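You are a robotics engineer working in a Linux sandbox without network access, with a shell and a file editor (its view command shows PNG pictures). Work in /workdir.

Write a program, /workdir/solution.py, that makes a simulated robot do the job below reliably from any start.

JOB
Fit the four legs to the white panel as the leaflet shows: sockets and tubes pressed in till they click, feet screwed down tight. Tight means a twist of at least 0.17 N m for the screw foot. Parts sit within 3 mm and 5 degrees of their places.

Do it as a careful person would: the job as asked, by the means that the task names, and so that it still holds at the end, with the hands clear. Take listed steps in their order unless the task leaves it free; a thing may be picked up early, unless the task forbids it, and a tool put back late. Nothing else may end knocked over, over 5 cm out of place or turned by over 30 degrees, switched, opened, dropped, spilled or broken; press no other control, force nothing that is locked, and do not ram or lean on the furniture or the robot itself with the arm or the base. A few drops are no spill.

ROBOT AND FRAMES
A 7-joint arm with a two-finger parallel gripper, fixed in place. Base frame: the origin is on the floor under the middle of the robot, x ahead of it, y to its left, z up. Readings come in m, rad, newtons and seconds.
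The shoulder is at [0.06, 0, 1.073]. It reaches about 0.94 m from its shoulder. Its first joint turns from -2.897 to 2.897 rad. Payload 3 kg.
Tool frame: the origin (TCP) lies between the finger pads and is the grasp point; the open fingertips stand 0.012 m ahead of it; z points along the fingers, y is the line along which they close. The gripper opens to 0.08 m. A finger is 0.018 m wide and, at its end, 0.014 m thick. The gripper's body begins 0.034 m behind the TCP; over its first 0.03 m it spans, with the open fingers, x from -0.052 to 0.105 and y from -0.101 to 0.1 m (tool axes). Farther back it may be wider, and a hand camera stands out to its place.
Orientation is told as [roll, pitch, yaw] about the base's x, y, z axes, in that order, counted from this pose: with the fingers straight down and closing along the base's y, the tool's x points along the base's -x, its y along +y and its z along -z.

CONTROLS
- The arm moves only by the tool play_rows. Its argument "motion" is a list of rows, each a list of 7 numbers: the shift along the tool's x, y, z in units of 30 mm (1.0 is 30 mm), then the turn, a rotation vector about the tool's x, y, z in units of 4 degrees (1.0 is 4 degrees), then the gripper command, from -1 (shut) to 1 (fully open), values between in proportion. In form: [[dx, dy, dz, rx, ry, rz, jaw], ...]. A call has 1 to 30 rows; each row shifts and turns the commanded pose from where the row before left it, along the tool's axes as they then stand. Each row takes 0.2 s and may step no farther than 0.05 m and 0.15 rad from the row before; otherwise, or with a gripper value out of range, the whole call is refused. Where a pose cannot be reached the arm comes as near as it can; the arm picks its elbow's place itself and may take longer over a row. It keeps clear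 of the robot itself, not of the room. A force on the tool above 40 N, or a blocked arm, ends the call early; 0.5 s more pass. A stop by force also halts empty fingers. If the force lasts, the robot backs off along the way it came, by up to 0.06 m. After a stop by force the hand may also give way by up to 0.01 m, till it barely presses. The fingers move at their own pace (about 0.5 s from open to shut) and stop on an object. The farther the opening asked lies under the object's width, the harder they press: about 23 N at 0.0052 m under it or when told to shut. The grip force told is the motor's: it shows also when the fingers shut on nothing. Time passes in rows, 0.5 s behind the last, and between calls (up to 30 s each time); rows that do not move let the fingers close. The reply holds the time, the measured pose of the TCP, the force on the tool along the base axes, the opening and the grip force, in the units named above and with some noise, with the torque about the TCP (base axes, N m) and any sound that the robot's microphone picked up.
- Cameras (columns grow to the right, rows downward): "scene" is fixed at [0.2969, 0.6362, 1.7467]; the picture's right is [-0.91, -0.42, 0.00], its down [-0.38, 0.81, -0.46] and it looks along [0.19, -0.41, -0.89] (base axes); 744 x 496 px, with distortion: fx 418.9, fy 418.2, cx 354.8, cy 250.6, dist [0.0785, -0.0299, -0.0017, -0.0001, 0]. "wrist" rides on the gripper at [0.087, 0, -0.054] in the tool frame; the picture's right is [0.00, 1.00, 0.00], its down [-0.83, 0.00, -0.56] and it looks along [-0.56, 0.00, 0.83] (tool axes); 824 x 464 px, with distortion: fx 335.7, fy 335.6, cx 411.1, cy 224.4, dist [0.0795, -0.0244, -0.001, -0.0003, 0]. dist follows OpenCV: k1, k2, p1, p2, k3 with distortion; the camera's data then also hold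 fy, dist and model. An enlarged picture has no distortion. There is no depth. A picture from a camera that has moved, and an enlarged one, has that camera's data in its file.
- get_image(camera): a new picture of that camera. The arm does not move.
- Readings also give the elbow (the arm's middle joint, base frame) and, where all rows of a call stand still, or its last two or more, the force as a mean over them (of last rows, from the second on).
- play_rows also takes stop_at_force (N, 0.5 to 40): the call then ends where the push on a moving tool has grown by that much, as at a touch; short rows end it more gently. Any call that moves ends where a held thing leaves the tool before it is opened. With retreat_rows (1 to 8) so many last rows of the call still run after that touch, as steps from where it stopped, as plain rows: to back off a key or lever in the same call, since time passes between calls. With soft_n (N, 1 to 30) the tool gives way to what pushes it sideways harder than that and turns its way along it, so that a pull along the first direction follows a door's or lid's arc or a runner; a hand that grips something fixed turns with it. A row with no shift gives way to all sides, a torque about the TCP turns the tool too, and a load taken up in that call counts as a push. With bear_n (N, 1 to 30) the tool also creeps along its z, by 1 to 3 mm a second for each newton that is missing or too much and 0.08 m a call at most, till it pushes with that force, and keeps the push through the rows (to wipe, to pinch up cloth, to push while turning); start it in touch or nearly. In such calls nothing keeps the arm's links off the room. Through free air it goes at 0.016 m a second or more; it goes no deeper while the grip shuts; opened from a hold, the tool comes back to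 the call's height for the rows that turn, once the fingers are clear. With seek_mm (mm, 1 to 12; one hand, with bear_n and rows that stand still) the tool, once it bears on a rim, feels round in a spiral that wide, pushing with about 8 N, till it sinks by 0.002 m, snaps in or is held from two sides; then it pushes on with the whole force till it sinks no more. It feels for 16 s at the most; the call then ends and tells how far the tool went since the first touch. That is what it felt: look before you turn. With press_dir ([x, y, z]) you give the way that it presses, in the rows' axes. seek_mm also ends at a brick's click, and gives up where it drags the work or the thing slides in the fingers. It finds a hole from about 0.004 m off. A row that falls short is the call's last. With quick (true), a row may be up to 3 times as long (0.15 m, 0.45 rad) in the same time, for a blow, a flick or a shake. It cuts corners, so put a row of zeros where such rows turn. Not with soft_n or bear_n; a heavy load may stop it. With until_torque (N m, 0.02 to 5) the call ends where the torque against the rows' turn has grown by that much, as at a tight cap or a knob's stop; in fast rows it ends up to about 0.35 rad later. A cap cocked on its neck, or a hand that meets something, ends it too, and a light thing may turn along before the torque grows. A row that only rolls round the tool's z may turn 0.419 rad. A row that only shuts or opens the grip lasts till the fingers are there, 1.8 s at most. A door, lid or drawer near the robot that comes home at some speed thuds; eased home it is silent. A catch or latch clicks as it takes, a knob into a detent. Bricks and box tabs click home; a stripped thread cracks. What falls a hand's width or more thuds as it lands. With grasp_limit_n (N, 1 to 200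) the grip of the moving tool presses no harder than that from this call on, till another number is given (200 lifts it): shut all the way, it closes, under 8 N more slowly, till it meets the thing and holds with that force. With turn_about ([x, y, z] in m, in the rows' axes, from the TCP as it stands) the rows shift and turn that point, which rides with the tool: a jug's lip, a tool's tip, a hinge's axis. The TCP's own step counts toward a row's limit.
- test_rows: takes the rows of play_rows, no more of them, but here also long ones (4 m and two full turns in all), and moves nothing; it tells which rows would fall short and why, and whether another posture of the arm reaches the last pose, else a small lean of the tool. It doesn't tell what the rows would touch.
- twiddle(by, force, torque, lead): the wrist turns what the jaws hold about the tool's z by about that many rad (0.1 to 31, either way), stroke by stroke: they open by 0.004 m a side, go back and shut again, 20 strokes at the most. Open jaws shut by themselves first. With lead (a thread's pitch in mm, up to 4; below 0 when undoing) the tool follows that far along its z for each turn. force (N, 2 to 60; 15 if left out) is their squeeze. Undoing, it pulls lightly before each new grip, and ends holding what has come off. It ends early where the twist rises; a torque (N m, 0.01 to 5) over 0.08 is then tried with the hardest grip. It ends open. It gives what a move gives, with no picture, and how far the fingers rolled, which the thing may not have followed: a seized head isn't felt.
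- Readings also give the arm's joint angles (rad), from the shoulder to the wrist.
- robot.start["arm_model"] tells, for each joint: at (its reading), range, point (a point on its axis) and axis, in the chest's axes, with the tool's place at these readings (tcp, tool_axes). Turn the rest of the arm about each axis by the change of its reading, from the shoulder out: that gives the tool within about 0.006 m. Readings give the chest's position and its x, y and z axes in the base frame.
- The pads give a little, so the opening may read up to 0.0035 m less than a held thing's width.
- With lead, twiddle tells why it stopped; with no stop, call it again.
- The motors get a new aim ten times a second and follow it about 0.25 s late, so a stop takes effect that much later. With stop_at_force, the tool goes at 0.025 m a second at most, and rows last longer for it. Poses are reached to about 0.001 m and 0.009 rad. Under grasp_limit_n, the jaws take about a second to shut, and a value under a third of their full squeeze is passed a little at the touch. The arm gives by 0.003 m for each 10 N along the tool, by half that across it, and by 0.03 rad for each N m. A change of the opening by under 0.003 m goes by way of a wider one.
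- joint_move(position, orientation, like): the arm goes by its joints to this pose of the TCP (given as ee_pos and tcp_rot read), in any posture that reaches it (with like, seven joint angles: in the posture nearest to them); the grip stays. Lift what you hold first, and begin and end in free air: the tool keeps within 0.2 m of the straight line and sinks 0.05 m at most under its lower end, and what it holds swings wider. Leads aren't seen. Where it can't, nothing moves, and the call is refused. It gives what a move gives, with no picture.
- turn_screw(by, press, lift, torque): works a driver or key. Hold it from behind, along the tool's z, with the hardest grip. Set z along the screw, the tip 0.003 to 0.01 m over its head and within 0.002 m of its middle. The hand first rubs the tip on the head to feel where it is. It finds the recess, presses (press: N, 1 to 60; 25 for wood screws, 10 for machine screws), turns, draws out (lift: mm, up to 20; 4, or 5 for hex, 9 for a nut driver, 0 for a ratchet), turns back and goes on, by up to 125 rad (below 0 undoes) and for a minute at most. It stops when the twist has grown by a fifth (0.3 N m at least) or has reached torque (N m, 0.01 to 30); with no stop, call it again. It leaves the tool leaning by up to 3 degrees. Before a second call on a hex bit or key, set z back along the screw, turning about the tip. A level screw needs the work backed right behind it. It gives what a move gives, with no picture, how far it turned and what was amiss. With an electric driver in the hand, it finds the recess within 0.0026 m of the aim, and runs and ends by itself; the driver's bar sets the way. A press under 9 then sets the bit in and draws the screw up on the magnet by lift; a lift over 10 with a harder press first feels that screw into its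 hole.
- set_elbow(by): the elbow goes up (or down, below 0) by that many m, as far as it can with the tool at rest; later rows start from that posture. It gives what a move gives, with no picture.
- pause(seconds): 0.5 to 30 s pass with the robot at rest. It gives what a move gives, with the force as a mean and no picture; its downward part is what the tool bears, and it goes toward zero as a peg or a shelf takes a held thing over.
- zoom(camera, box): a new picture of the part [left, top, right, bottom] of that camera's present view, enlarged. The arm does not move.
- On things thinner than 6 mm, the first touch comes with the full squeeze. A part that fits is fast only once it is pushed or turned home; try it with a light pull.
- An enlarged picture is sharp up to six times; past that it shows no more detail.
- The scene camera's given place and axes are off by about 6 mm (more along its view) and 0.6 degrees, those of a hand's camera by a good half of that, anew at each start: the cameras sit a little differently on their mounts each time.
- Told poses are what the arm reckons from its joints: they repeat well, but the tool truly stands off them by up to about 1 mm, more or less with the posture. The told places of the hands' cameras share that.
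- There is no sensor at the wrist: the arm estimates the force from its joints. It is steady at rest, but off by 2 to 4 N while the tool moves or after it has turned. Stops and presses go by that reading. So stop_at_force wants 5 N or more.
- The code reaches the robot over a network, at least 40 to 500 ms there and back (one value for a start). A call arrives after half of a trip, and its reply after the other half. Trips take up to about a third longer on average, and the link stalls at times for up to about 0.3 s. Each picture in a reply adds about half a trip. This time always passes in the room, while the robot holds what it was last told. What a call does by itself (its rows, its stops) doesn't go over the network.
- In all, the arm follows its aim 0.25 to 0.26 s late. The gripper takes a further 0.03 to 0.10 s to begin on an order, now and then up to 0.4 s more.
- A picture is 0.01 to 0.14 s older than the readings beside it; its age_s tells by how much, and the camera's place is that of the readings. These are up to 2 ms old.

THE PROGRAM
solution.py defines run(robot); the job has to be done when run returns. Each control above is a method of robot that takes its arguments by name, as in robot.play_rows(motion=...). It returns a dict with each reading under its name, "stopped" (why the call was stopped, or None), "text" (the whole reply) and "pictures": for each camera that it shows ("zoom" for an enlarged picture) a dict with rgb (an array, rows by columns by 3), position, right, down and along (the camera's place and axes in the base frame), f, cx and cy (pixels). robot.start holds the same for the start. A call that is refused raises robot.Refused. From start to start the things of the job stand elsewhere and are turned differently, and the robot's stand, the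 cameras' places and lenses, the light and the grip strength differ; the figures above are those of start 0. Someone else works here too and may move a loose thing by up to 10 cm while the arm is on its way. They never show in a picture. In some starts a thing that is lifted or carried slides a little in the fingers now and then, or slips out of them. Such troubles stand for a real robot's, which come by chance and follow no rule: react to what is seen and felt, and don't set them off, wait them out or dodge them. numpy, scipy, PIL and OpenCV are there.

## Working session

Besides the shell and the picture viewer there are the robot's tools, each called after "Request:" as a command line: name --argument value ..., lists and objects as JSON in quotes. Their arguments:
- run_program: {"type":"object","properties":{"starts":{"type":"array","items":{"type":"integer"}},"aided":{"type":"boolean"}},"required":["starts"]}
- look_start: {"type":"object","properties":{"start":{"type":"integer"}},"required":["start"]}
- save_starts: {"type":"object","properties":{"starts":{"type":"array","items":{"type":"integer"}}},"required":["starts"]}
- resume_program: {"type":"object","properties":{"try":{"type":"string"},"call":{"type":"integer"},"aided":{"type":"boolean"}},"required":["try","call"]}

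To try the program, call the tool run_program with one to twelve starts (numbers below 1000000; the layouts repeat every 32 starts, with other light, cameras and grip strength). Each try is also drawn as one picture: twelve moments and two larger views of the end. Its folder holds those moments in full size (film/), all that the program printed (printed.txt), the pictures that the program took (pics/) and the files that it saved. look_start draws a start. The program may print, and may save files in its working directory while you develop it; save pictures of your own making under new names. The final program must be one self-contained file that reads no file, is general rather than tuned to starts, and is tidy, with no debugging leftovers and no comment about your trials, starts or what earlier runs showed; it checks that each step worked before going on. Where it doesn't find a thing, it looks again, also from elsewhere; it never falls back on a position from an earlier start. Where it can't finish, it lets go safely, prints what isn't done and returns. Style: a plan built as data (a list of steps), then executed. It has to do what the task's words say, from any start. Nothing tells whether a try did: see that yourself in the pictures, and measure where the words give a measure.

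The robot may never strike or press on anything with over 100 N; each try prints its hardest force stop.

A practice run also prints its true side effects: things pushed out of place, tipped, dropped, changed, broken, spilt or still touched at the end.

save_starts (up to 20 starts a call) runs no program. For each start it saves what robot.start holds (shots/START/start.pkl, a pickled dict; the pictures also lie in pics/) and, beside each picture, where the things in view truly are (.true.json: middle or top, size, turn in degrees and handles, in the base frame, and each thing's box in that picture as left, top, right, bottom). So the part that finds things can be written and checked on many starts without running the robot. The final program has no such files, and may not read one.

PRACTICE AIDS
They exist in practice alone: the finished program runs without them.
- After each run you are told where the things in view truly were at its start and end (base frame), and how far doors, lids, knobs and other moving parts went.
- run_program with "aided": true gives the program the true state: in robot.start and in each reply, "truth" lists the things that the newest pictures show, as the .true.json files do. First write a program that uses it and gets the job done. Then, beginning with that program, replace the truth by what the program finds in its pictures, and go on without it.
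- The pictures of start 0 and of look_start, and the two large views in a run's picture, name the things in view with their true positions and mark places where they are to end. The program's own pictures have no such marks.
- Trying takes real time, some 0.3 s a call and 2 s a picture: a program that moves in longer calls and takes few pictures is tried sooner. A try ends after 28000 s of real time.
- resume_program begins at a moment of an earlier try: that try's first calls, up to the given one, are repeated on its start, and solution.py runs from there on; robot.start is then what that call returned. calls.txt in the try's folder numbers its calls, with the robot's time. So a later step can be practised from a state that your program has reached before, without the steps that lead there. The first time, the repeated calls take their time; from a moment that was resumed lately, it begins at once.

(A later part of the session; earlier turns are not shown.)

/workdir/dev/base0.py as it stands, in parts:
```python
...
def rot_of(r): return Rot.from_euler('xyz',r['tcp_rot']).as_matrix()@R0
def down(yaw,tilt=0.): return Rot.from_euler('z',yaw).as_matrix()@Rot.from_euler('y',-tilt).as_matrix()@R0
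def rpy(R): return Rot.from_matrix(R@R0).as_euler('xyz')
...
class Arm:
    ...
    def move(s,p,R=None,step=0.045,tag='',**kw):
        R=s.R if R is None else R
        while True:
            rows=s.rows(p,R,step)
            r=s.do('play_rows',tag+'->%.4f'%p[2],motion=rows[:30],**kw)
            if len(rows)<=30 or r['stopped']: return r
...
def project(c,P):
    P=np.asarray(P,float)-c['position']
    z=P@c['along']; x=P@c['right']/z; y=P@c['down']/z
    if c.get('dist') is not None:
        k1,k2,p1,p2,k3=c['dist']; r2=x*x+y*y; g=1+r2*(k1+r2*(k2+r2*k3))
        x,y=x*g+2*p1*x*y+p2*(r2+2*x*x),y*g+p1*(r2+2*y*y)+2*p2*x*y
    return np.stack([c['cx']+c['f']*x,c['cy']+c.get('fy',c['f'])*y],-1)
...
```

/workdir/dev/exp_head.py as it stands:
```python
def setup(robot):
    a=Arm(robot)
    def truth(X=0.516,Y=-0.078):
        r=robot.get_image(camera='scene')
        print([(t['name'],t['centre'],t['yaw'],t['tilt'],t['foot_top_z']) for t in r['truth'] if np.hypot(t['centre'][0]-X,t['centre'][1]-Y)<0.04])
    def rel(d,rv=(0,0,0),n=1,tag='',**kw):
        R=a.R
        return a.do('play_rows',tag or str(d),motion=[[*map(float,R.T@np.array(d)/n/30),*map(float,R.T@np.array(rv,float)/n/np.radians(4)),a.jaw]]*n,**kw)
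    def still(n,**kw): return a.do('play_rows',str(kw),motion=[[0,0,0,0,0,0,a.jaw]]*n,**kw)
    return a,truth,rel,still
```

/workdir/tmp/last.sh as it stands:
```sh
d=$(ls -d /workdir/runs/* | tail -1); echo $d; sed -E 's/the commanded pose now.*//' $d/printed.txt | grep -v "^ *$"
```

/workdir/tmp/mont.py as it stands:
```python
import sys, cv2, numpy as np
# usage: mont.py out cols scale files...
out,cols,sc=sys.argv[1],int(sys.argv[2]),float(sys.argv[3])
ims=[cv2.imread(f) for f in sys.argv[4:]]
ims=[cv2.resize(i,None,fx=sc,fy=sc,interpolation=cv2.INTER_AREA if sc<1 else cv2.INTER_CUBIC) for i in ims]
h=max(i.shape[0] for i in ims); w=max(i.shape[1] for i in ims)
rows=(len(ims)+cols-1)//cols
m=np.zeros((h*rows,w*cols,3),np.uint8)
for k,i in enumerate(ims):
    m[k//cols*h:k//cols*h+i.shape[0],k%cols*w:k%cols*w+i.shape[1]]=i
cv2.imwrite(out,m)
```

```bash
cd /workdir; bash /workdir/tmp/last.sh | tail -n +6; f=(runs/016*/pics/*.png); python3 tmp/mont.py tmp/b.png 2 0.7 ${f[@]: -2}
```

```text
play ->0.7820 t: 86.7 | p: [0.4903 -0.1029 0.7832] | r: [0.005 -0.506 0.784] | F: [0.0 -0.7 -0.1] | moment: [-0.02 -0.01 0.09] | width: 0.0 | g: 15.0
play [0, 0, -1.5] t: 87.6 | p: [0.49 -0.1028 0.7814] | r: [0.005 -0.506 0.784] | F: [-0.2 -0.1 0.3] | moment: [-0.1 0.01 0.03] | width: 0.0 | g: 14.9
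play [0, 0, -1.5] t: 88.5 | p: [0.49 -0.1029 0.7802] | r: [0.005 -0.506 0.784] | F: [-1.3 0.1 -0.6] | moment: [-0.11 -0.12 0.02] | width: 0.0 | g: 14.6
play [0, 0, -1.5] t: 89.5 | p: [0.4899 -0.1032 0.7784] | r: [0.005 -0.506 0.784] | F: [-0.5 -0.3 -0.6] | moment: [-0.1 -0.05 0.13] | width: 0.0 | g: 14.9
play [0, 0, -1.5] t: 90.4 | p: [0.49 -0.1027 0.7775] | r: [0.005 -0.506 0.784] | F: [0.1 -0.4 -1.3] | moment: [-0.04 0.0 0.16] | width: 0.0 | g: 14.7
play [0, 0, -1.5] t: 91.3 | p: [0.4898 -0.1035 0.776] | r: [0.005 -0.508 0.783] | F: [0.3 -0.8 0.3] | moment: [-0.03 0.02 0.19] | width: 0.0 | g: 14.8
play [0, 0, -1.5] t: 92.2 | p: [0.4895 -0.1038 0.776] | r: [0.005 -0.508 0.782] | F: [-2.0 -1.9 5.2] | moment: [0.03 0.0 0.2] | width: 0.0 | g: 15.1 | heard: snap
[('leg socket', [0.516, -0.078, 0.766], -180.0, 0, [0.748, 0.784]), ('leg tube', [0.516, -0.078, 0.807], -145.0, 0, [0.763, 0.851])]
```

View /workdir/tmp/b.png

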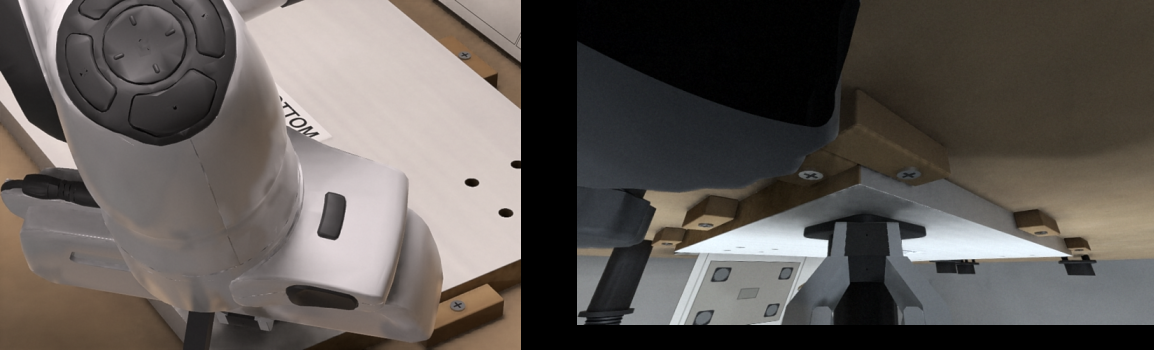

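```bash
cd /workdir; 
cat dev/base0.py dev/exp_head.py - > solution.py <<'E'
def run(robot):
    a,truth,rel,still=setup(robot)
    a.jaw=0.031/0.04-1
    for k in range(6):
        r=rel([0,0,-1.2])
        if 'heard' in r: break
    else:
      for k in range(20):
        r=rel([0,0.4,0])
        if 'heard' in r: break
    truth()
    print(' '*3000)
E
```

```text
(no output)
```

Request:
resume_program --try "runs/010_start1" --call 39 --aided true

```text
start 1: the program ran to its end; ended at 55 s after 5 calls; force stops 0; side effects: plinth tube3 is still touched; picture: runs/017_start1/film.png
truly, at the start (base frame, m): leg socket middle [0.498, 0.498, 0.758], turned -14.0 degrees; leg tube middle [0.65, -0.367, 0.784], turned 4.0 degrees; screw foot middle [0.633, -0.475, 0.756], turned 21.0 degrees; leg socket middle [0.716, 0.484, 0.758], turned 97.0 degrees; leg tube middle [0.728, -0.341, 0.784], turned -26.0 degrees; screw foot middle [0.531, -0.194, 0.756], turned 174.0 degrees; leg socket middle [0.697, 0.349, 0.758], turned 83.0 degrees; leg tube middle [0.815, -0.154, 0.784], turned -96.0 degrees; screw foot middle [0.454, -0.366, 0.756], turned -66.0 degrees; leg socket middle [0.475, 0.362, 0.758], turned 152.0 degrees; leg tube middle [0.641, -0.26, 0.784], turned -145.0 degrees; screw foot middle [0.44, -0.189, 0.756], turned -14.0 degrees
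truly, at the end (base frame, m): leg socket middle [0.498, 0.498, 0.758], turned -14.0 degrees; leg tube middle [0.65, -0.367, 0.784], turned 4.0 degrees; screw foot middle [0.633, -0.475, 0.756], turned 21.0 degrees; leg tube middle [0.728, -0.341, 0.784], turned -26.0 degrees; screw foot middle [0.531, -0.194, 0.756], turned 174.0 degrees; leg tube middle [0.815, -0.154, 0.784], turned -96.0 degrees; screw foot middle [0.454, -0.366, 0.756], turned -66.0 degrees; leg socket middle [0.516, -0.078, 0.766], turned 180.0 degrees; leg tube middle [0.516, -0.078, 0.807], turned -145.0 degrees; screw foot middle [0.44, -0.189, 0.756], turned -14.0 degrees; bottom panel middle [0.596, 0.05, 0.749], turned -90.0 degrees; leaflet middle [0.861, 0.115, 0.873], turned -88.0 degrees
```

```bash
bash /workdir/tmp/last.sh
```

```text
/workdir/runs/017_start1
play [0, 0, -1.2] t: 51.4 | p: [0.5164 -0.0785 0.8479] | r: [0.004 0.0 -0.005] | F: [-2.0 1.2 6.6] | moment: [-0.06 0.01 0.07] | width: 0.0308 | g: 0.3
play [0, 0, -1.2] t: 52.3 | p: [0.5165 -0.0785 0.8479] | r: [0.004 0.0 -0.005] | F: [-3.4 1.4 8.7] | moment: [-0.01 -0.02 0.07] | width: 0.0308 | g: 0.1
play [0, 0, -1.2] t: 53.2 | p: [0.5165 -0.0786 0.8479] | r: [0.005 0.0 -0.005] | F: [-4.2 1.6 11.1] | moment: [-0.06 0.02 0.09] | width: 0.0308 | g: 0.3
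play [0, 0, -1.2] t: 54.1 | p: [0.5166 -0.0785 0.8477] | r: [0.005 0.0 -0.005] | F: [-6.1 1.5 16.4] | moment: [0.07 0.06 0.09] | width: 0.0308 | g: 0.3 | heard: pop
[('leg socket', [0.516, -0.078, 0.766], 180.0, 0, [0.748, 0.784]), ('leg tube', [0.516, -0.078, 0.807], -145.0, 0, [0.763, 0.851])]
```

```bash
cd /workdir; cat > dev/kin0.py <<'E'
class Kin:
    def __init__(s,start):
        m=start['arm_model']; s.q0=np.array(m['at']); s.pt=np.array(m['point']); s.ax=np.array(m['axis']); s.ax/=np.linalg.norm(s.ax,axis=1)[:,None]
        s.tcp=np.array(m['tcp']); s.R=Rot.from_matrix(np.array(m['tool_axes']).T).as_matrix(); s.base=np.array(start['chest position']); s.rng=np.array(m['range'])
    def fk(s,q):
        R=np.eye(3); t=np.zeros(3); A=[];P=[]
        for i in range(7):
            A.append(R@s.ax[i]); P.append(R@s.pt[i]+t)
            Q=Rot.from_rotvec(s.ax[i]*(q[i]-s.q0[i])).as_matrix()
            t=t+R@(s.pt[i]-Q@s.pt[i]); R=R@Q
        p=R@s.tcp+t; A=np.array(A)
        return p+s.base,R@s.R,np.r_[np.cross(A,p-np.array(P)).T,A.T]
    def ik(s,p,R,q):
        q=np.array(q,float)
        for k in range(30):
            p0,R0_,J=s.fk(q); e=np.r_[p-p0,Rot.from_matrix(R@R0_.T).as_rotvec()]
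            q+=np.linalg.pinv(J)@e
        return q
E
cat dev/base0.py dev/exp_head.py dev/kin0.py - > solution.py <<'E'
def run(robot):
    a,truth,rel,still=setup(robot)
    K=Kin(robot.start)
    def show(t,r): a.last=r; print(t,r['t'],r['ee_pos'],r['tcp_rot'],r['joint angles'],r['wrist_force'],r['moment'][2],r['stopped'] or '')
    a.move([0.516,-0.078,0.87],down(0))
    for k in range(6): show('roll',robot.play_rows(motion=[[0,0,0,0,0,4,1]]))
    for k in range(4): show('rollT',robot.play_rows(motion=[[0,0,0,0,0,-4,1]],until_torque=1))
    for k in range(4): show('rollS',robot.play_rows(motion=[[0,0,0,0,0,-4,1]],soft_n=10))
    for k in range(6): show('stepS',robot.play_rows(motion=[[0,0.01,0,0,0,0,1]],soft_n=10))
    q=K.ik(np.array([0.516,-0.078,0.87]),down(0),a.last['joint angles'])
    def jm(t,q):
        p,R,_=K.fk(q); show(t,robot.joint_move(position=list(p),orientation=list(rpy(R)),like=list(q)))
    print(np.round(q,3))
    for k in range(5): jm('jroll',q); q[6]+=0.3
    for k in range(6):
        q=K.ik(np.array([0.516,-0.078+0.0002*k,0.87]),down(0),q); jm('jstep',q)
    print(' '*3000)
E
```

```text
(no output)
```

Request:
run_program --starts '[1]' --aided true

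```text
start 1: the program ran to its end; ended at 36 s after 32 calls; force stops 0; side effects: none; picture: runs/018_start1/film.png
truly, at the start (base frame, m): leg socket middle [0.498, 0.498, 0.758], turned -14.0 degrees; leg tube middle [0.65, -0.367, 0.784], turned 4.0 degrees; screw foot middle [0.633, -0.475, 0.756], turned 21.0 degrees; leg socket middle [0.716, 0.484, 0.758], turned 97.0 degrees; leg tube middle [0.728, -0.341, 0.784], turned -26.0 degrees; screw foot middle [0.531, -0.194, 0.756], turned 174.0 degrees; leg socket middle [0.697, 0.349, 0.758], turned 83.0 degrees; leg tube middle [0.815, -0.154, 0.784], turned -96.0 degrees; screw foot middle [0.454, -0.366, 0.756], turned -66.0 degrees; leg socket middle [0.475, 0.362, 0.758], turned 152.0 degrees; leg tube middle [0.641, -0.26, 0.784], turned -145.0 degrees; screw foot middle [0.44, -0.189, 0.756], turned -14.0 degrees
truly, at the end (base frame, m): leg socket middle [0.498, 0.498, 0.758], turned -14.0 degrees; leg tube middle [0.65, -0.367, 0.784], turned 4.0 degrees; screw foot middle [0.633, -0.475, 0.756], turned 21.0 degrees; leg tube middle [0.728, -0.341, 0.784], turned -26.0 degrees; screw foot middle [0.531, -0.194, 0.756], turned 174.0 degrees; leg tube middle [0.815, -0.154, 0.784], turned -96.0 degrees; screw foot middle [0.454, -0.366, 0.756], turned -66.0 degrees; leg socket middle [0.475, 0.362, 0.758], turned 152.0 degrees; leg tube middle [0.641, -0.26, 0.784], turned -145.0 degrees; screw foot middle [0.44, -0.189, 0.756], turned -14.0 degrees; bottom panel middle [0.596, 0.05, 0.749], turned -90.0 degrees; leaflet middle [0.861, 0.115, 0.873], turned -88.0 degrees
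```

```bash
bash /workdir/tmp/last.sh | tr -d ,
```

```text
/workdir/runs/018_start1
play ->0.8700 t: 3.4 | p: [0.5164 -0.0787 0.8706] | r: [0.004 0.0 0.002] | F: [1.2 1.3 -0.8] | moment: [-0.36 0.29 -0.16] | width: 0.0801 | g: 0.0
roll 4.4 [0.5166 -0.0782 0.8703] [0.0 -0.002 -0.284] [0.504 0.157 -0.648 2.522 0.197 0.499 -0.028] [0.0 0.8 -0.8] -0.03 
roll 5.3 [0.5167 -0.0782 0.8704] [0.002 -0.002 -0.564] [0.534 0.161 -0.677 2.522 0.209 0.501 0.244] [0.3 1.1 0.0] -0.04 
roll 6.3 [0.5162 -0.0783 0.8703] [0.002 -0.002 -0.838] [0.625 0.173 -0.763 2.522 0.251 0.504 0.487] [0.5 1.5 -1.1] -0.11 
roll 7.2 [0.5162 -0.0785 0.8704] [0.003 -0.002 -1.124] [0.661 0.18 -0.798 2.522 0.269 0.506 0.761] [0.2 2.3 -2.5] -0.22 
roll 8.1 [0.5165 -0.0782 0.8703] [0.002 -0.002 -1.401] [0.7 0.188 -0.833 2.52 0.288 0.51 1.026] [-0.3 3.4 -1.5] -0.25 
roll 9.1 [0.5164 -0.0785 0.8704] [0.004 0.0 -1.677] [0.74 0.197 -0.869 2.519 0.311 0.513 1.285] [-0.1 1.8 -1.9] -0.07 
rollT 10.0 [0.5164 -0.0785 0.8702] [0.002 -0.002 -1.391] [0.686 0.185 -0.819 2.52 0.279 0.508 1.021] [0.7 0.8 -0.1] -0.09 
rollT 10.9 [0.5165 -0.0785 0.8704] [0.002 -0.001 -1.112] [0.634 0.175 -0.771 2.522 0.255 0.504 0.757] [0.2 -1.8 0.7] 0.1 
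rollT 11.9 [0.5165 -0.0784 0.8703] [0.001 -0.002 -0.837] [0.586 0.168 -0.726 2.522 0.234 0.503 0.499] [0.6 -0.4 -0.3] 0.04 
rollT 12.8 [0.5165 -0.0783 0.8702] [0.002 -0.002 -0.553] [0.539 0.161 -0.682 2.522 0.215 0.501 0.23] [-0.6 0.2 1.6] -0.05 
rollS 13.7 [0.5164 -0.0783 0.8701] [0.001 -0.002 -0.274] [0.496 0.155 -0.639 2.522 0.197 0.501 -0.038] [-0.7 -0.2 -1.3] 0.01 
rollS 14.7 [0.5165 -0.0781 0.8702] [0.002 -0.002 0.007] [0.454 0.152 -0.599 2.524 0.18 0.499 -0.307] [-0.2 0.1 1.3] 0.11 
rollS 15.6 [0.5165 -0.0784 0.8703] [0.0 -0.002 0.283] [0.412 0.147 -0.56 2.524 0.166 0.499 -0.572] [0.7 -1.6 -0.2] 0.04 
rollS 16.5 [0.5165 -0.0787 0.8704] [0.0 0.0 0.562] [0.374 0.143 -0.524 2.524 0.152 0.499 -0.841] [-0.3 0.3 1.1] 0.03 
stepS 17.4 [0.5157 -0.078 0.8705] [0.0 -0.002 0.557] [0.375 0.141 -0.525 2.527 0.15 0.497 -0.834] [0.4 -0.3 0.1] -0.03 
stepS 18.4 [0.5158 -0.0781 0.8705] [0.0 -0.002 0.557] [0.375 0.141 -0.525 2.525 0.15 0.497 -0.834] [0.0 -0.2 -0.3] 0.0 
stepS 19.3 [0.5158 -0.0781 0.8705] [0.0 -0.002 0.557] [0.375 0.141 -0.525 2.525 0.15 0.497 -0.834] [0.1 0.2 -0.1] 0.01 
stepS 20.2 [0.5163 -0.0771 0.8702] [0.0 0.0 0.557] [0.375 0.141 -0.524 2.525 0.15 0.497 -0.833] [-0.4 0.0 -0.3] -0.02 
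stepS 21.2 [0.5153 -0.0766 0.8704] [0.0 -0.002 0.557] [0.377 0.14 -0.524 2.529 0.148 0.496 -0.831] [-0.1 0.2 0.2] -0.02 
stepS 22.1 [0.5154 -0.0766 0.8704] [0.0 -0.002 0.557] [0.377 0.14 -0.524 2.529 0.148 0.497 -0.831] [0.0 -0.1 -0.1] -0.01 
[ 0.437  0.149 -0.584  2.524  0.171  0.499 -0.292]
jroll 23.8 [0.5157 -0.0781 0.8704] [0.0 -0.002 -0.003] [0.426 0.145 -0.574 2.527 0.168 0.496 -0.286] [0.8 0.6 -0.9] -0.01 
jroll 25.1 [0.5159 -0.078 0.8706] [0.002 -0.004 -0.302] [0.456 0.148 -0.602 2.527 0.176 0.496 0.005] [0.8 1.2 -1.5] -0.07 
jroll 26.4 [0.5158 -0.0781 0.87] [0.0 -0.004 -0.602] [0.421 0.147 -0.567 2.527 0.164 0.494 0.316] [-0.5 1.5 -1.4] -0.07 
jroll 27.8 [0.5158 -0.0782 0.8701] [0.002 -0.002 -0.899] [0.452 0.148 -0.597 2.527 0.175 0.496 0.604] [0.2 1.9 -2.0] -0.09 
jroll 29.1 [0.516 -0.0781 0.8699] [0.0 -0.003 -1.199] [0.483 0.154 -0.628 2.525 0.185 0.496 0.899] [0.6 2.1 -2.5] -0.1 
jstep 31.6 [0.5163 -0.0779 0.87] [0.0 0.005 0.003] [0.319 0.14 -0.471 2.522 0.129 0.503 -0.265] [-0.4 -0.1 -0.8] -0.08 
jstep 32.5 [0.5162 -0.078 0.87] [0.0 0.005 0.002] [0.319 0.14 -0.471 2.522 0.129 0.503 -0.264] [-0.3 -0.3 -0.8] -0.09 
jstep 33.5 [0.5162 -0.078 0.87] [0.0 0.005 0.002] [0.319 0.14 -0.471 2.522 0.129 0.503 -0.264] [-0.4 -0.2 -0.9] -0.09 
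jstep 34.4 [0.5162 -0.078 0.87] [0.0 0.005 0.002] [0.319 0.14 -0.471 2.522 0.129 0.503 -0.264] [-0.2 -0.2 -1.0] -0.08 
jstep 35.4 [0.5167 -0.0771 0.8699] [0.0 0.005 0.002] [0.321 0.141 -0.469 2.52 0.129 0.504 -0.26] [-0.6 -0.2 -1.3] -0.06 
jstep 36.3 [0.5166 -0.0771 0.8699] [0.0 0.005 0.002] [0.319 0.141 -0.469 2.52 0.129 0.504 -0.262] [-0.8 -0.6 -1.3] -0.08 
```

```bash
cd /workdir; 
cat dev/base0.py dev/exp_head.py dev/kin0.py - > solution.py <<'E'
def run(robot):
    np.set_printoptions(precision=1,suppress=True,linewidth=200)
    P=np.array([0.516,-0.078,0.87]); R=down(0)
    r=robot.joint_move(position=list(P),orientation=[0,0,0]); print(r['ee_pos'],r['tcp_rot'],r['joint angles'])
    def play(rows,**kw):
        nonlocal P,R
        r=robot.play_rows(motion=[[float(x) for x in (*np.array(w[:3])/30,*np.array(w[3:])/np.radians(4),1)] for w in rows],**kw)
        for w in rows:
            P=P+R@np.array(w[:3])/1000; R=R@Rot.from_rotvec(w[3:]).as_matrix()
        return np.r_[np.array(r['ee_pos'])-P,Rot.from_matrix(rot_of(r)@R.T).as_rotvec()]*1000
    Z=[0]*6
    g=np.random.default_rng(0)
    V={'plain':lambda d,s:[[*d,0,0,0]],
       'zeros':lambda d,s:[[*d,0,0,0]]+[Z]*6,
       'wig':lambda d,s:[[*d,0,0,0],[0,0,0,0,0,.1],[0,0,0,0,0,-.1]],
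       'slowroll':lambda d,s:[[*d,0,0,0]]+[[0,0,0,0,0,.03*s]]*5,
       'roll':lambda d,s:[[*d,0,0,0]]+[[0,0,0,0,0,.2*s]]*2,
       }
    for k,f in V.items():
        E=np.array([play(f(g.normal(0,3,3),(-1)**i)) for i in range(8)])
        print(k,'mean',E.mean(0),'std',np.round(E.std(0),2).tolist())
    print('tiny y'); print(np.array([play([[0,0.15,0,0,0,0]]) for i in range(20)]).T)
    print('still'); print(np.array([play([Z]) for i in range(5)]).T)
    print('tiny roll'); print(np.array([play([[0,0,0,0,0,0.003]]) for i in range(12)]).T)
    print('small roll'); print(np.array([play([[0,0,0.025,0,0,0.05]]) for i in range(20)]).T)
E
```

```text
(no output)
```

Request:
run_program --starts '[1]' --aided true

```text
start 1: the program ran to its end; ended at 118 s after 98 calls; force stops 0; side effects: none; picture: runs/019_start1/film.png
truly, at the start (base frame, m): leg socket middle [0.498, 0.498, 0.758], turned -14.0 degrees; leg tube middle [0.65, -0.367, 0.784], turned 4.0 degrees; screw foot middle [0.633, -0.475, 0.756], turned 21.0 degrees; leg socket middle [0.716, 0.484, 0.758], turned 97.0 degrees; leg tube middle [0.728, -0.341, 0.784], turned -26.0 degrees; screw foot middle [0.531, -0.194, 0.756], turned 174.0 degrees; leg socket middle [0.697, 0.349, 0.758], turned 83.0 degrees; leg tube middle [0.815, -0.154, 0.784], turned -96.0 degrees; screw foot middle [0.454, -0.366, 0.756], turned -66.0 degrees; leg socket middle [0.475, 0.362, 0.758], turned 152.0 degrees; leg tube middle [0.641, -0.26, 0.784], turned -145.0 degrees; screw foot middle [0.44, -0.189, 0.756], turned -14.0 degrees
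truly, at the end (base frame, m): leg socket middle [0.498, 0.498, 0.758], turned -14.0 degrees; leg tube middle [0.65, -0.367, 0.784], turned 4.0 degrees; screw foot middle [0.633, -0.475, 0.756], turned 21.0 degrees; leg tube middle [0.728, -0.341, 0.784], turned -26.0 degrees; screw foot middle [0.531, -0.194, 0.756], turned 174.0 degrees; leg tube middle [0.815, -0.154, 0.784], turned -96.0 degrees; screw foot middle [0.454, -0.366, 0.756], turned -66.0 degrees; leg socket middle [0.475, 0.362, 0.758], turned 152.0 degrees; leg tube middle [0.641, -0.26, 0.784], turned -145.0 degrees; screw foot middle [0.44, -0.189, 0.756], turned -14.0 degrees; bottom panel middle [0.596, 0.05, 0.749], turned -90.0 degrees; leaflet middle [0.861, 0.115, 0.873], turned -88.0 degrees
[0.5157, -0.0784, 0.8694] [0.002, -0.002, 0.0] [-0.164, 0.124, -0.007, 2.529, 0.005, 0.489, -0.175]
plain mean [-0.1 -0.1 -0.  -0.  -1.7 -0.5] std [0.35, 0.25, 0.28, 0.0, 0.66, 0.87]
zeros mean [-0.1 -0.1 -0.   0.  -2.   0. ] std [0.29, 0.13, 0.26, 0.0, 0.0, 0.0]
wig mean [ 0.1 -0.2 -0.3 -0.  -2.1 -0.4] std [0.22, 0.27, 0.2, 0.0, 0.33, 2.34]
slowroll mean [ 0.2 -0.2 -0.3  0.   0.9  1. ] std [0.19, 0.28, 0.13, 0.1, 0.92, 2.18]
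roll mean [ 0.3 -0.3 -0.4  2.1  1.  -0.1] std [0.24, 0.29, 0.28, 1.45, 1.27, 3.18]
tiny y
[[ 0.2  0.2  0.2  0.2  0.8  0.7  0.7  0.7  0.1 -0.  -0.  -0.  -0.  -0.   0.8  0.6  0.6  0.6  0.6  0.6]
 [-0.6 -0.8 -0.9 -1.1 -0.2 -0.4 -0.6 -0.7 -0.6 -0.9 -1.  -1.2 -1.3 -1.5 -0.9 -1.2 -1.3 -1.5 -1.6 -1.8]
 [-0.3 -0.4 -0.4 -0.4 -0.4 -0.5 -0.5 -0.5 -0.2 -0.3 -0.3 -0.3 -0.3 -0.3 -0.3 -0.4 -0.4 -0.4 -0.4 -0.4]
 [ 0.   0.   0.   0.   0.   0.   0.   0.   0.   0.   0.   0.   0.   0.   0.   0.   0.   0.   0.   0. ]
 [ 0.   0.   0.   0.   0.   0.   0.   0.   0.   0.   0.   0.   0.   0.   0.   0.   0.   0.   0.   0. ]
 [ 2.   2.   2.   2.   2.   2.   2.   2.   2.   2.   2.   2.   2.   2.   2.   2.   2.   2.   2.   2. ]]
still
[[ 0.6  0.6  0.6  0.6  0.6]
 [-1.8 -1.8 -1.8 -1.8 -1.8]
 [-0.4 -0.4 -0.4 -0.4 -0.4]
 [ 0.   0.   0.   0.   0. ]
 [ 0.   0.   0.   0.   0. ]
 [ 2.   2.   2.   2.   2. ]]
tiny roll
[[ 0.6  0.1  0.1  0.1  0.1  0.1  0.1  0.1  0.1  0.1  0.1  0.1]
 [-1.8 -1.3 -1.3 -1.3 -1.3 -1.3 -1.3 -1.3 -1.2 -1.3 -1.3 -1.2]
 [-0.4 -0.3 -0.5 -0.4 -0.4 -0.4 -0.4 -0.4 -0.4 -0.4 -0.4 -0.4]
 [ 0.   0.   0.   0.   0.   0.   0.   0.   0.   0.   0.   0. ]
 [ 0.   0.   0.   0.   0.   0.   0.   0.   0.   0.   0.   0. ]
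 [ 5.  -1.   2.   5.  -1.   2.   5.   0.   3.   6.   0.   3. ]]
small roll
[[ 0.1  0.1  0.2  0.2  0.2  0.2  0.2  0.2  0.2  0.3  0.3  0.3  0.3  0.3  0.3  0.3  0.3  0.3  0.5  0.5]
 [-1.6 -1.2 -0.9 -1.3 -1.4 -1.3 -1.6 -1.7 -1.5 -1.4 -1.6 -1.6 -1.5 -1.6 -1.6 -1.6 -1.8 -1.7 -1.8 -1.9]
 [-0.3 -0.3 -0.3 -0.3 -0.1 -0.2 -0.2 -0.2 -0.1 -0.   0.   0.   0.1  0.1  0.1  0.1  0.2  0.2  0.3  0.4]
 [ 0.   0.   0.   0.   0.   0.   0.   0.   0.   0.   1.7  1.6  1.5  1.5  1.4  1.3  1.3  1.2  1.1  1. ]
 [ 0.   0.   0.   0.   0.   0.   0.   0.   0.   0.  -1.1 -1.2 -1.3 -1.3 -1.4 -1.5 -1.5 -1.6 -1.7 -1.7]
 [-3.  -2.   1.  -1.   0.   1.   0.   3.   1.   4.  -0.  -0.   3.   5.   4.   4.   1.   4.  -0.  -1. ]]
```

```bash
cd /workdir; cat > dev/exp2.py <<'E'
class Ex:
    def __init__(s,robot): s.robot=robot; s.w=0.056
    def show(s,t,r):
        s.last=r
        print(t,r['t'],r['ee_pos'],r['tcp_rot'],'F',r.get('mean force',r['wrist_force']),'Mz',r['moment'][2],r['width'],r['grip_force'],r.get('heard',''),(r['stopped'] or '')[:90]); return r
    def play(s,t,rows,**kw):
        return s.show(t,s.robot.play_rows(motion=[[float(x) for x in (*np.array(w[:3])/30,0,0,w[3]/np.radians(4),s.w/0.04-1)] for w in rows],**kw))
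    def jm(s,p,yaw=0): return s.show('jm',s.robot.joint_move(position=list(p),orientation=[0,0,yaw]))
    def truth(s,X=0.516,Y=-0.078):
        r=s.robot.get_image(camera='wrist')
        print([(t['name'][-4:],t['centre'],t['yaw'],t['tilt']) for t in r['truth'] if np.hypot(t['centre'][0]-X,t['centre'][1]-Y)<0.04])
Z=[0,0,0,0]
E
cat dev/base0.py dev/exp2.py - > solution.py <<'E'
def run(robot):
    e=Ex(robot)
    e.play('up',[[0,0,-20,0]]); e.jm([0.516,-0.078,0.90],0); e.play('dn',[[0,0,5,-0.3]]*5); e.truth()
    for k in range(8):
        e.w=0.0495; e.play('near',[Z]*2)
        e.w=0; r=e.play('grip',[Z]*3,grasp_limit_n=3)
        for j in range(3):
            if 'heard' in r: break
            r=e.play('roll',[[0,0,0.1,0.2]]*5)
        e.truth()
        if 'heard' in r: break
        e.w=0.056; e.play('open',[Z]); e.play('back',[[0,0,0,-0.375]]*8)
    print(' '*3000)
E
```

```text
(no output)
```

Request:
resume_program --try "runs/012_start1" --call 56 --aided true

```text
start 1: the program crashed; ended at 75 s after 3 calls; force stops 0; side effects: none; picture: runs/020_start1/film.png
truly, at the start (base frame, m): leg socket middle [0.498, 0.498, 0.758], turned -14.0 degrees; leg tube middle [0.65, -0.367, 0.784], turned 4.0 degrees; screw foot middle [0.633, -0.475, 0.756], turned 21.0 degrees; leg socket middle [0.716, 0.484, 0.758], turned 97.0 degrees; leg tube middle [0.728, -0.341, 0.784], turned -26.0 degrees; screw foot middle [0.531, -0.194, 0.756], turned 174.0 degrees; leg socket middle [0.697, 0.349, 0.758], turned 83.0 degrees; leg tube middle [0.815, -0.154, 0.784], turned -96.0 degrees; screw foot middle [0.454, -0.366, 0.756], turned -66.0 degrees; leg socket middle [0.475, 0.362, 0.758], turned 152.0 degrees; leg tube middle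 [0.641, -0.26, 0.784], turned -145.0 degrees; screw foot middle [0.44, -0.189, 0.756], turned -14.0 degrees
truly, at the end (base frame, m): leg socket middle [0.498, 0.498, 0.758], turned -14.0 degrees; leg tube middle [0.65, -0.367, 0.784], turned 4.0 degrees; screw foot middle [0.633, -0.475, 0.756], turned 21.0 degrees; leg socket middle [0.716, 0.484, 0.758], turned 97.0 degrees; leg tube middle [0.728, -0.341, 0.784], turned -26.0 degrees; screw foot middle [0.531, -0.194, 0.756], turned 174.0 degrees; leg socket middle [0.697, 0.349, 0.758], turned 83.0 degrees; leg tube middle [0.815, -0.154, 0.784], turned -96.0 degrees; screw foot middle [0.516, -0.078, 0.86], turned -67.0 degrees; leg socket middle [0.516, -0.078, 0.766], turned 180.0 degrees; leg tube middle [0.516, -0.078, 0.807], turned -145.0 degrees; screw foot middle [0.44, -0.189, 0.756], turned -14.0 degrees; bottom panel middle [0.596, 0.05, 0.749], turned -90.0 degrees; leaflet middle [0.861, 0.115, 0.873], turned -88.0 degrees
up 74.1 [0.5149, -0.0786, 0.8936] [0.002, -0.009, 0.0] F [1.3, -0.4, -2.3] Mz -0.11 0.0559 0.0  
jm 75.1 [0.5159, -0.0776, 0.9] [-0.002, 0.003, 0.0] F [1.0, 0.3, -2.7] Mz -0.09 0.0559 0.1  
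Traceback (most recent call last):
  File "solution.py", line 65, in run
    e.play('up',[[0,0,-20,0]]); e.jm([0.516,-0.078,0.90],0); e.play('dn',[[0,0,5,-0.3]]*5); e.truth()
                                                             ~~~~~~^^^^^^^^^^^^^^^^^^^^^^^
  File "solution.py", line 57, in play
    return s.show(t,s.robot.play_rows(motion=[[float(x) for x in (*np.array(w[:3])/30,0,0,w[3]/np.radians(4),s.w/0.04-1)] for w in rows],**kw))
                    ~~~~~~~~~~~~~~~~~^^^^^^^^^^^^^^^^^^^^^^^^^^^^^^^^^^^^^^^^^^^^^^^^^^^^^^^^^^^^^^^^^^^^^^^^^^^^^^^^^^^^^^^^^^^^^^^^^^^^^^^^^
Refused: row 1 steps farther than a row can; nothing moved
```

```bash
bash /workdir/tmp/last.sh | tr -d ,
```

```text
/workdir/runs/020_start1
up 74.1 [0.5149 -0.0786 0.8936] [0.002 -0.009 0.0] F [1.3 -0.4 -2.3] Mz -0.11 0.0559 0.0  
jm 75.1 [0.5159 -0.0776 0.9] [-0.002 0.003 0.0] F [1.0 0.3 -2.7] Mz -0.09 0.0559 0.1  
Traceback (most recent call last):
  File "solution.py" line 65 in run
    e.play('up'[[00-200]]); e.jm([0.516-0.0780.90]0); e.play('dn'[[005-0.3]]*5); e.truth()
                                                             ~~~~~~^^^^^^^^^^^^^^^^^^^^^^^
  File "solution.py" line 57 in play
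    return s.show(ts.robot.play_rows(motion=[[float(x) for x in (*np.array(w[:3])/3000w[3]/np.radians(4)s.w/0.04-1)] for w in rows]**kw))
                    ~~~~~~~~~~~~~~~~~^^^^^^^^^^^^^^^^^^^^^^^^^^^^^^^^^^^^^^^^^^^^^^^^^^^^^^^^^^^^^^^^^^^^^^^^^^^^^^^^^^^^^^^^^^^^^^^^^^^^^^^^^
Refused: row 1 steps farther than a row can; nothing moved
```

```bash
cd /workdir; sed -i "s/e.play('dn',\[\[0,0,5,-0.3\]\]\*5)/e.play('dn',[[0,0,5,0]]*5+[[0,0,0,-0.3]]*5)/; s/\[\[0,0,0.1,0.2\]\]\*5/[[0,0,0.07,0.143]]*7/" solution.py
```

```text
(no output)
```

Request:
resume_program --try "runs/012_start1" --call 56 --aided true

```text
start 1: the program ran to its end; ended at 101 s after 18 calls; force stops 0; side effects: plinth foot2 is still touched; picture: runs/021_start1/film.png
truly, at the start (base frame, m): leg socket middle [0.498, 0.498, 0.758], turned -14.0 degrees; leg tube middle [0.65, -0.367, 0.784], turned 4.0 degrees; screw foot middle [0.633, -0.475, 0.756], turned 21.0 degrees; leg socket middle [0.716, 0.484, 0.758], turned 97.0 degrees; leg tube middle [0.728, -0.341, 0.784], turned -26.0 degrees; screw foot middle [0.531, -0.194, 0.756], turned 174.0 degrees; leg socket middle [0.697, 0.349, 0.758], turned 83.0 degrees; leg tube middle [0.815, -0.154, 0.784], turned -96.0 degrees; screw foot middle [0.454, -0.366, 0.756], turned -66.0 degrees; leg socket middle [0.475, 0.362, 0.758], turned 152.0 degrees; leg tube middle [0.641, -0.26, 0.784], turned -145.0 degrees; screw foot middle [0.44, -0.189, 0.756], turned -14.0 degrees
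truly, at the end (base frame, m): leg socket middle [0.498, 0.498, 0.758], turned -14.0 degrees; leg tube middle [0.65, -0.367, 0.784], turned 4.0 degrees; screw foot middle [0.633, -0.475, 0.756], turned 21.0 degrees; leg tube middle [0.728, -0.341, 0.784], turned -26.0 degrees; screw foot middle [0.531, -0.194, 0.756], turned 174.0 degrees; leg socket middle [0.697, 0.349, 0.758], turned 83.0 degrees; leg tube middle [0.815, -0.154, 0.784], turned -96.0 degrees; screw foot middle [0.515, -0.079, 0.858], turned 6.0 degrees; leg socket middle [0.516, -0.078, 0.766], turned 179.0 degrees; leg tube middle [0.515, -0.078, 0.807], turned -146.0 degrees; screw foot middle [0.44, -0.189, 0.756], turned -14.0 degrees; bottom panel middle [0.596, 0.05, 0.749], turned -90.0 degrees; leaflet middle [0.861, 0.115, 0.873], turned -88.0 degrees
```

```bash
bash /workdir/tmp/last.sh | tr -d ,
```

```text
/workdir/runs/021_start1
up 74.1 [0.5149 -0.0786 0.8936] [0.002 -0.009 0.0] F [1.3 -0.4 -2.3] Mz -0.11 0.0559 0.0  
jm 75.1 [0.5159 -0.0776 0.9] [-0.002 0.003 0.0] F [1.0 0.3 -2.7] Mz -0.09 0.0559 0.1  
dn 77.9 [0.5164 -0.0785 0.8757] [0.003 0.002 1.502] F [0.5 -2.8 0.0] Mz -0.03 0.0559 0.0  
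[('foot' [0.516 -0.078 0.86] -67.0 0) ('cket' [0.516 -0.078 0.766] 180.0 0) ('tube' [0.516 -0.078 0.807] -145.0 0)]
near 79.5 [0.5162 -0.0781 0.875] [0.006 0.002 1.499] F [0.14 -2.84 -0.22] Mz -0.02 0.0499 0.0  
grip 81.1 [0.5162 -0.0781 0.875] [0.004 0.002 1.499] F [0.32 -2.72 -0.24] Mz -0.04 0.0488 2.5  
roll 83.2 [0.5159 -0.078 0.8746] [0.0 0.0 0.502] F [2.5 -1.1 -0.8] Mz -0.03 0.0488 2.5  
roll 85.3 [0.516 -0.0776 0.8742] [0.0 -0.001 -0.499] F [0.9 0.2 -0.5] Mz -0.08 0.0488 2.9  
roll 87.5 [0.5163 -0.0774 0.8733] [0.004 -0.003 -1.501] F [1.3 2.5 -2.3] Mz -0.17 0.0488 2.4  
[('foot' [0.516 -0.078 0.859] 122.0 0) ('cket' [0.516 -0.078 0.766] 180.0 0) ('tube' [0.516 -0.078 0.807] -145.0 0)]
open 89.4 [0.516 -0.0786 0.8732] [-0.004 0.002 -1.501] F [0.18 2.46 -2.87] Mz -0.12 0.0561 0.1  
back 91.8 [0.5159 -0.0781 0.8726] [0.0 0.0 1.508] F [1.6 -3.0 0.1] Mz -0.04 0.0561 0.1  
near 93.1 [0.5159 -0.078 0.8726] [0.0 0.0 1.501] F [2.07 -2.69 0.14] Mz 0.01 0.0491 0.1  
grip 94.8 [0.516 -0.078 0.8726] [0.002 0.0 1.501] F [2.14 -2.74 0.2] Mz 0.02 0.0486 2.5  
roll 97.0 [0.5158 -0.0782 0.8723] [0.0 -0.002 0.496] F [0.4 -0.6 -0.9] Mz 0.0 0.0482 1.6  
roll 98.2 [0.5154 -0.0782 0.8723] [0.001 -0.002 0.316] F [1.0 1.1 -0.9] Mz -0.13 0.0473 0.9  stopped in row 3: the held thing left the tool; the commanded pose is now the measured one
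roll 100.3 [0.5152 -0.0781 0.8719] [0.005 -0.002 -0.688] F [1.6 1.7 -2.5] Mz -0.11 0.0473 2.1 pop 
[('foot' [0.515 -0.079 0.858] 6.0 1) ('cket' [0.516 -0.078 0.766] 179.0 1) ('tube' [0.515 -0.078 0.807] -146.0 1)]
```

```bash
cd /workdir; tail -1 runs/021*/calls.txt
cat dev/base0.py dev/exp2.py - > solution.py <<'E'
def run(robot):
    e=Ex(robot)
    def truth():
        r=robot.get_image(camera='wrist')
        print([(t['name'][-4:],t['yaw'],t['foot_top_z']) for t in r['truth'] if np.hypot(t['centre'][0]-.516,t['centre'][1]+.078)<0.04])
    def mz(): return round(float(np.mean([robot.pause(seconds=0.5)['moment'][2] for k in range(4)])),3)
    e.w=0.056; e.play('open',[Z],grasp_limit_n=200)
    e.play('up',[[0,0,-20,0]]); e.jm([0.516,-0.078,0.897],1.5); e.play('dn',[[0,0,5,0]]*5); truth()
    for k in range(9):
        e.w=0; r=e.play('grip',[Z]*2)
        r=e.play('roll',[[0,0,0.07,0.143]]*21,until_torque=0.25)
        m=mz(); truth()
        e.w=0.056; robot.play_rows(motion=[[0,0,0,0,0,0,0.4]]); print('twist',m,mz())
        if r['stopped']: break
        e.play('back',[[0,0,0,-0.375]]*8)
    print(' '*3000)
E
```

```text
74 100.6 s get_image
```

Request:
resume_program --try "runs/021_start1" --call 74 --aided true

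```text
start 1: the program ran to its end; ended at 206 s after 69 calls; force stops 0; side effects: none; picture: runs/022_start1/film.png
truly, at the start (base frame, m): leg socket middle [0.498, 0.498, 0.758], turned -14.0 degrees; leg tube middle [0.65, -0.367, 0.784], turned 4.0 degrees; screw foot middle [0.633, -0.475, 0.756], turned 21.0 degrees; leg socket middle [0.716, 0.484, 0.758], turned 97.0 degrees; leg tube middle [0.728, -0.341, 0.784], turned -26.0 degrees; screw foot middle [0.531, -0.194, 0.756], turned 174.0 degrees; leg socket middle [0.697, 0.349, 0.758], turned 83.0 degrees; leg tube middle [0.815, -0.154, 0.784], turned -96.0 degrees; screw foot middle [0.454, -0.366, 0.756], turned -66.0 degrees; leg socket middle [0.475, 0.362, 0.758], turned 152.0 degrees; leg tube middle [0.641, -0.26, 0.784], turned -145.0 degrees; screw foot middle [0.44, -0.189, 0.756], turned -14.0 degrees
truly, at the end (base frame, m): leg socket middle [0.498, 0.498, 0.758], turned -14.0 degrees; leg tube middle [0.65, -0.367, 0.784], turned 4.0 degrees; screw foot middle [0.633, -0.475, 0.756], turned 21.0 degrees; leg tube middle [0.728, -0.341, 0.784], turned -26.0 degrees; screw foot middle [0.531, -0.194, 0.756], turned 174.0 degrees; leg tube middle [0.815, -0.154, 0.784], turned -96.0 degrees; screw foot middle [0.516, -0.078, 0.851], turned -62.0 degrees; leg socket middle [0.516, -0.078, 0.766], turned -179.0 degrees; leg tube middle [0.516, -0.078, 0.807], turned -144.0 degrees; screw foot middle [0.44, -0.189, 0.756], turned -14.0 degrees; bottom panel middle [0.596, 0.05, 0.749], turned -90.0 degrees; leaflet middle [0.861, 0.115, 0.873], turned -88.0 degrees
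```

```bash
bash /workdir/tmp/last.sh | tr -d , | grep -v "^back"; tail -1 /workdir/runs/022*/calls.txt
```

```text
/workdir/runs/022_start1
open 101.8 [0.5149 -0.0782 0.8722] [0.004 -0.002 -0.686] F [1.57 1.18 -2.12] Mz -0.14 0.0563 0.2  
up 102.8 [0.5148 -0.0783 0.8919] [0.004 -0.002 -0.684] F [1.0 1.4 -1.2] Mz -0.11 0.0563 0.1  
jm 106.5 [0.516 -0.0779 0.8974] [0.003 0.0 1.501] F [1.1 -2.7 0.2] Mz -0.01 0.0563 0.0  
dn 108.2 [0.5165 -0.078 0.8723] [0.003 0.0 1.499] F [1.4 -2.4 1.0] Mz -0.01 0.0563 0.1  
[('foot' 6.0 [0.842 0.874]) ('cket' 179.0 [0.748 0.784]) ('tube' -146.0 [0.763 0.851])]
grip 109.9 [0.5164 -0.078 0.8724] [0.003 0.0 1.499] F [1.43 -2.34 1.27] Mz -0.03 0.0473 21.3  
roll 115.2 [0.516 -0.0779 0.8709] [0.003 0.002 -1.506] F [-0.9 5.5 -0.4] Mz -0.05 0.0473 21.2  
[('foot' -166.0 [0.84 0.872]) ('cket' 179.0 [0.748 0.784]) ('tube' -146.0 [0.763 0.851])]
twist -0.062 -0.085
grip 130.4 [0.5156 -0.0779 0.8699] [0.0 0.0 1.497] F [-0.16 0.7 0.05] Mz 0.07 0.0473 20.7  
roll 135.3 [0.5165 -0.0778 0.8682] [0.005 0.0 -1.504] F [-0.9 5.5 -1.3] Mz -0.05 0.0473 21.1  
[('foot' 22.0 [0.839 0.871]) ('cket' 179.0 [0.748 0.784]) ('tube' -146.0 [0.763 0.851])]
twist -0.048 -0.17
grip 150.4 [0.5161 -0.0777 0.8677] [0.0 0.002 1.501] F [-1.69 -0.69 -0.35] Mz -0.08 0.0482 20.8  
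roll 155.3 [0.5162 -0.078 0.8662] [0.003 0.002 -1.509] F [2.1 4.2 -1.3] Mz -0.08 0.0482 20.6  
[('foot' -151.0 [0.837 0.87]) ('cket' 179.0 [0.748 0.784]) ('tube' -146.0 [0.763 0.851])]
twist -0.068 -0.165
grip 171.0 [0.516 -0.0782 0.8656] [0.002 0.0 1.499] F [1.53 0.44 -1.02] Mz 0.08 0.0482 21.2  
roll 175.9 [0.5165 -0.0781 0.8643] [0.002 0.004 -1.508] F [0.7 4.8 -1.5] Mz -0.19 0.0482 21.5  
[('foot' 37.0 [0.836 0.868]) ('cket' 179.0 [0.748 0.784]) ('tube' -146.0 [0.763 0.851])]
twist -0.185 -0.232
grip 191.3 [0.516 -0.0779 0.8636] [0.0 -0.002 1.497] F [0.21 -1.15 -0.36] Mz -0.03 0.0473 21.3  
roll 194.8 [0.5163 -0.0778 0.863] [0.002 -0.002 -0.23] F [0.7 3.2 0.0] Mz -0.34 0.0473 21.1  stopped in row 14: the torque grew by the amount asked; the commanded pose is now the meas
[('foot' -62.0 [0.835 0.867]) ('cket' -179.0 [0.748 0.784]) ('tube' -144.0 [0.763 0.851])]
twist -0.368 -0.115
143 206.1 s pause
```

```bash
cd /workdir; 
cat dev/base0.py dev/exp2.py - > solution.py <<'E'
def run(robot):
    e=Ex(robot)
    def truth():
        r=robot.get_image(camera='wrist')
        print([(t['name'][-4:],t['yaw'],t['foot_top_z']) for t in r['truth'] if np.hypot(t['centre'][0]-.516,t['centre'][1]+.078)<0.04])
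    e.w=0; r=e.play('grip',[Z]*2)
    e.play('undo',[[0,0,0,-0.1]]*4); truth()
    for k in range(22):
        r=robot.play_rows(motion=[[0,0,0,0,0,0.04/np.radians(4),-1]]); print((r['tcp_rot'][2],r['moment'][2],r['width'],r.get('heard','')),end=' ')
        if 'heard' in r: break
    truth()
    e.w=0.08; e.play('open',[Z]);e.play('up',[[0,0,-40,0]]*3)
    sc=robot.get_image(camera='scene')['pictures']['scene']
    Q=sc['position']+0.8*sc['along']+0.05*sc['down']
    for R in (np.stack([-sc['right'],sc['along'],sc['down']],1),np.stack([sc['along'],sc['right'],sc['down']],1)):
        if np.linalg.det(R)<0: R[:,1]*=-1
        r=robot.joint_move(position=list(Q),orientation=list(rpy(R))); print(r['ee_pos'],r['tcp_rot'])
        P=Q-0.1*R[:,2]; u=project(sc,P); h=0.15*sc['f']/0.8; w=h*1.5
        robot.zoom(camera='scene',box=[int(u[0]-w),int(u[1]-h),int(u[0]+w),int(u[1]+h)])
    print(' '*3000)
E
```

```text
(no output)
```

Request:
resume_program --try "runs/022_start1" --call 143 --aided true

```text
start 1: the program ran to its end; ended at 239 s after 33 calls; force stops 0; side effects: none; picture: runs/023_start1/film.png
truly, at the start (base frame, m): leg socket middle [0.498, 0.498, 0.758], turned -14.0 degrees; leg tube middle [0.65, -0.367, 0.784], turned 4.0 degrees; screw foot middle [0.633, -0.475, 0.756], turned 21.0 degrees; leg socket middle [0.716, 0.484, 0.758], turned 97.0 degrees; leg tube middle [0.728, -0.341, 0.784], turned -26.0 degrees; screw foot middle [0.531, -0.194, 0.756], turned 174.0 degrees; leg socket middle [0.697, 0.349, 0.758], turned 83.0 degrees; leg tube middle [0.815, -0.154, 0.784], turned -96.0 degrees; screw foot middle [0.454, -0.366, 0.756], turned -66.0 degrees; leg socket middle [0.475, 0.362, 0.758], turned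 152.0 degrees; leg tube middle [0.641, -0.26, 0.784], turned -145.0 degrees; screw foot middle [0.44, -0.189, 0.756], turned -14.0 degrees
truly, at the end (base frame, m): leg socket middle [0.498, 0.498, 0.758], turned -14.0 degrees; leg tube middle [0.65, -0.367, 0.784], turned 4.0 degrees; screw foot middle [0.633, -0.475, 0.756], turned 21.0 degrees; leg tube middle [0.728, -0.341, 0.784], turned -26.0 degrees; screw foot middle [0.531, -0.194, 0.756], turned 174.0 degrees; leg tube middle [0.815, -0.154, 0.784], turned -96.0 degrees; screw foot middle [0.516, -0.078, 0.851], turned -68.0 degrees; leg socket middle [0.516, -0.078, 0.766], turned 179.0 degrees; leg tube middle [0.516, -0.078, 0.807], turned -146.0 degrees; screw foot middle [0.44, -0.189, 0.756], turned -14.0 degrees; bottom panel middle [0.596, 0.05, 0.749], turned -90.0 degrees
```

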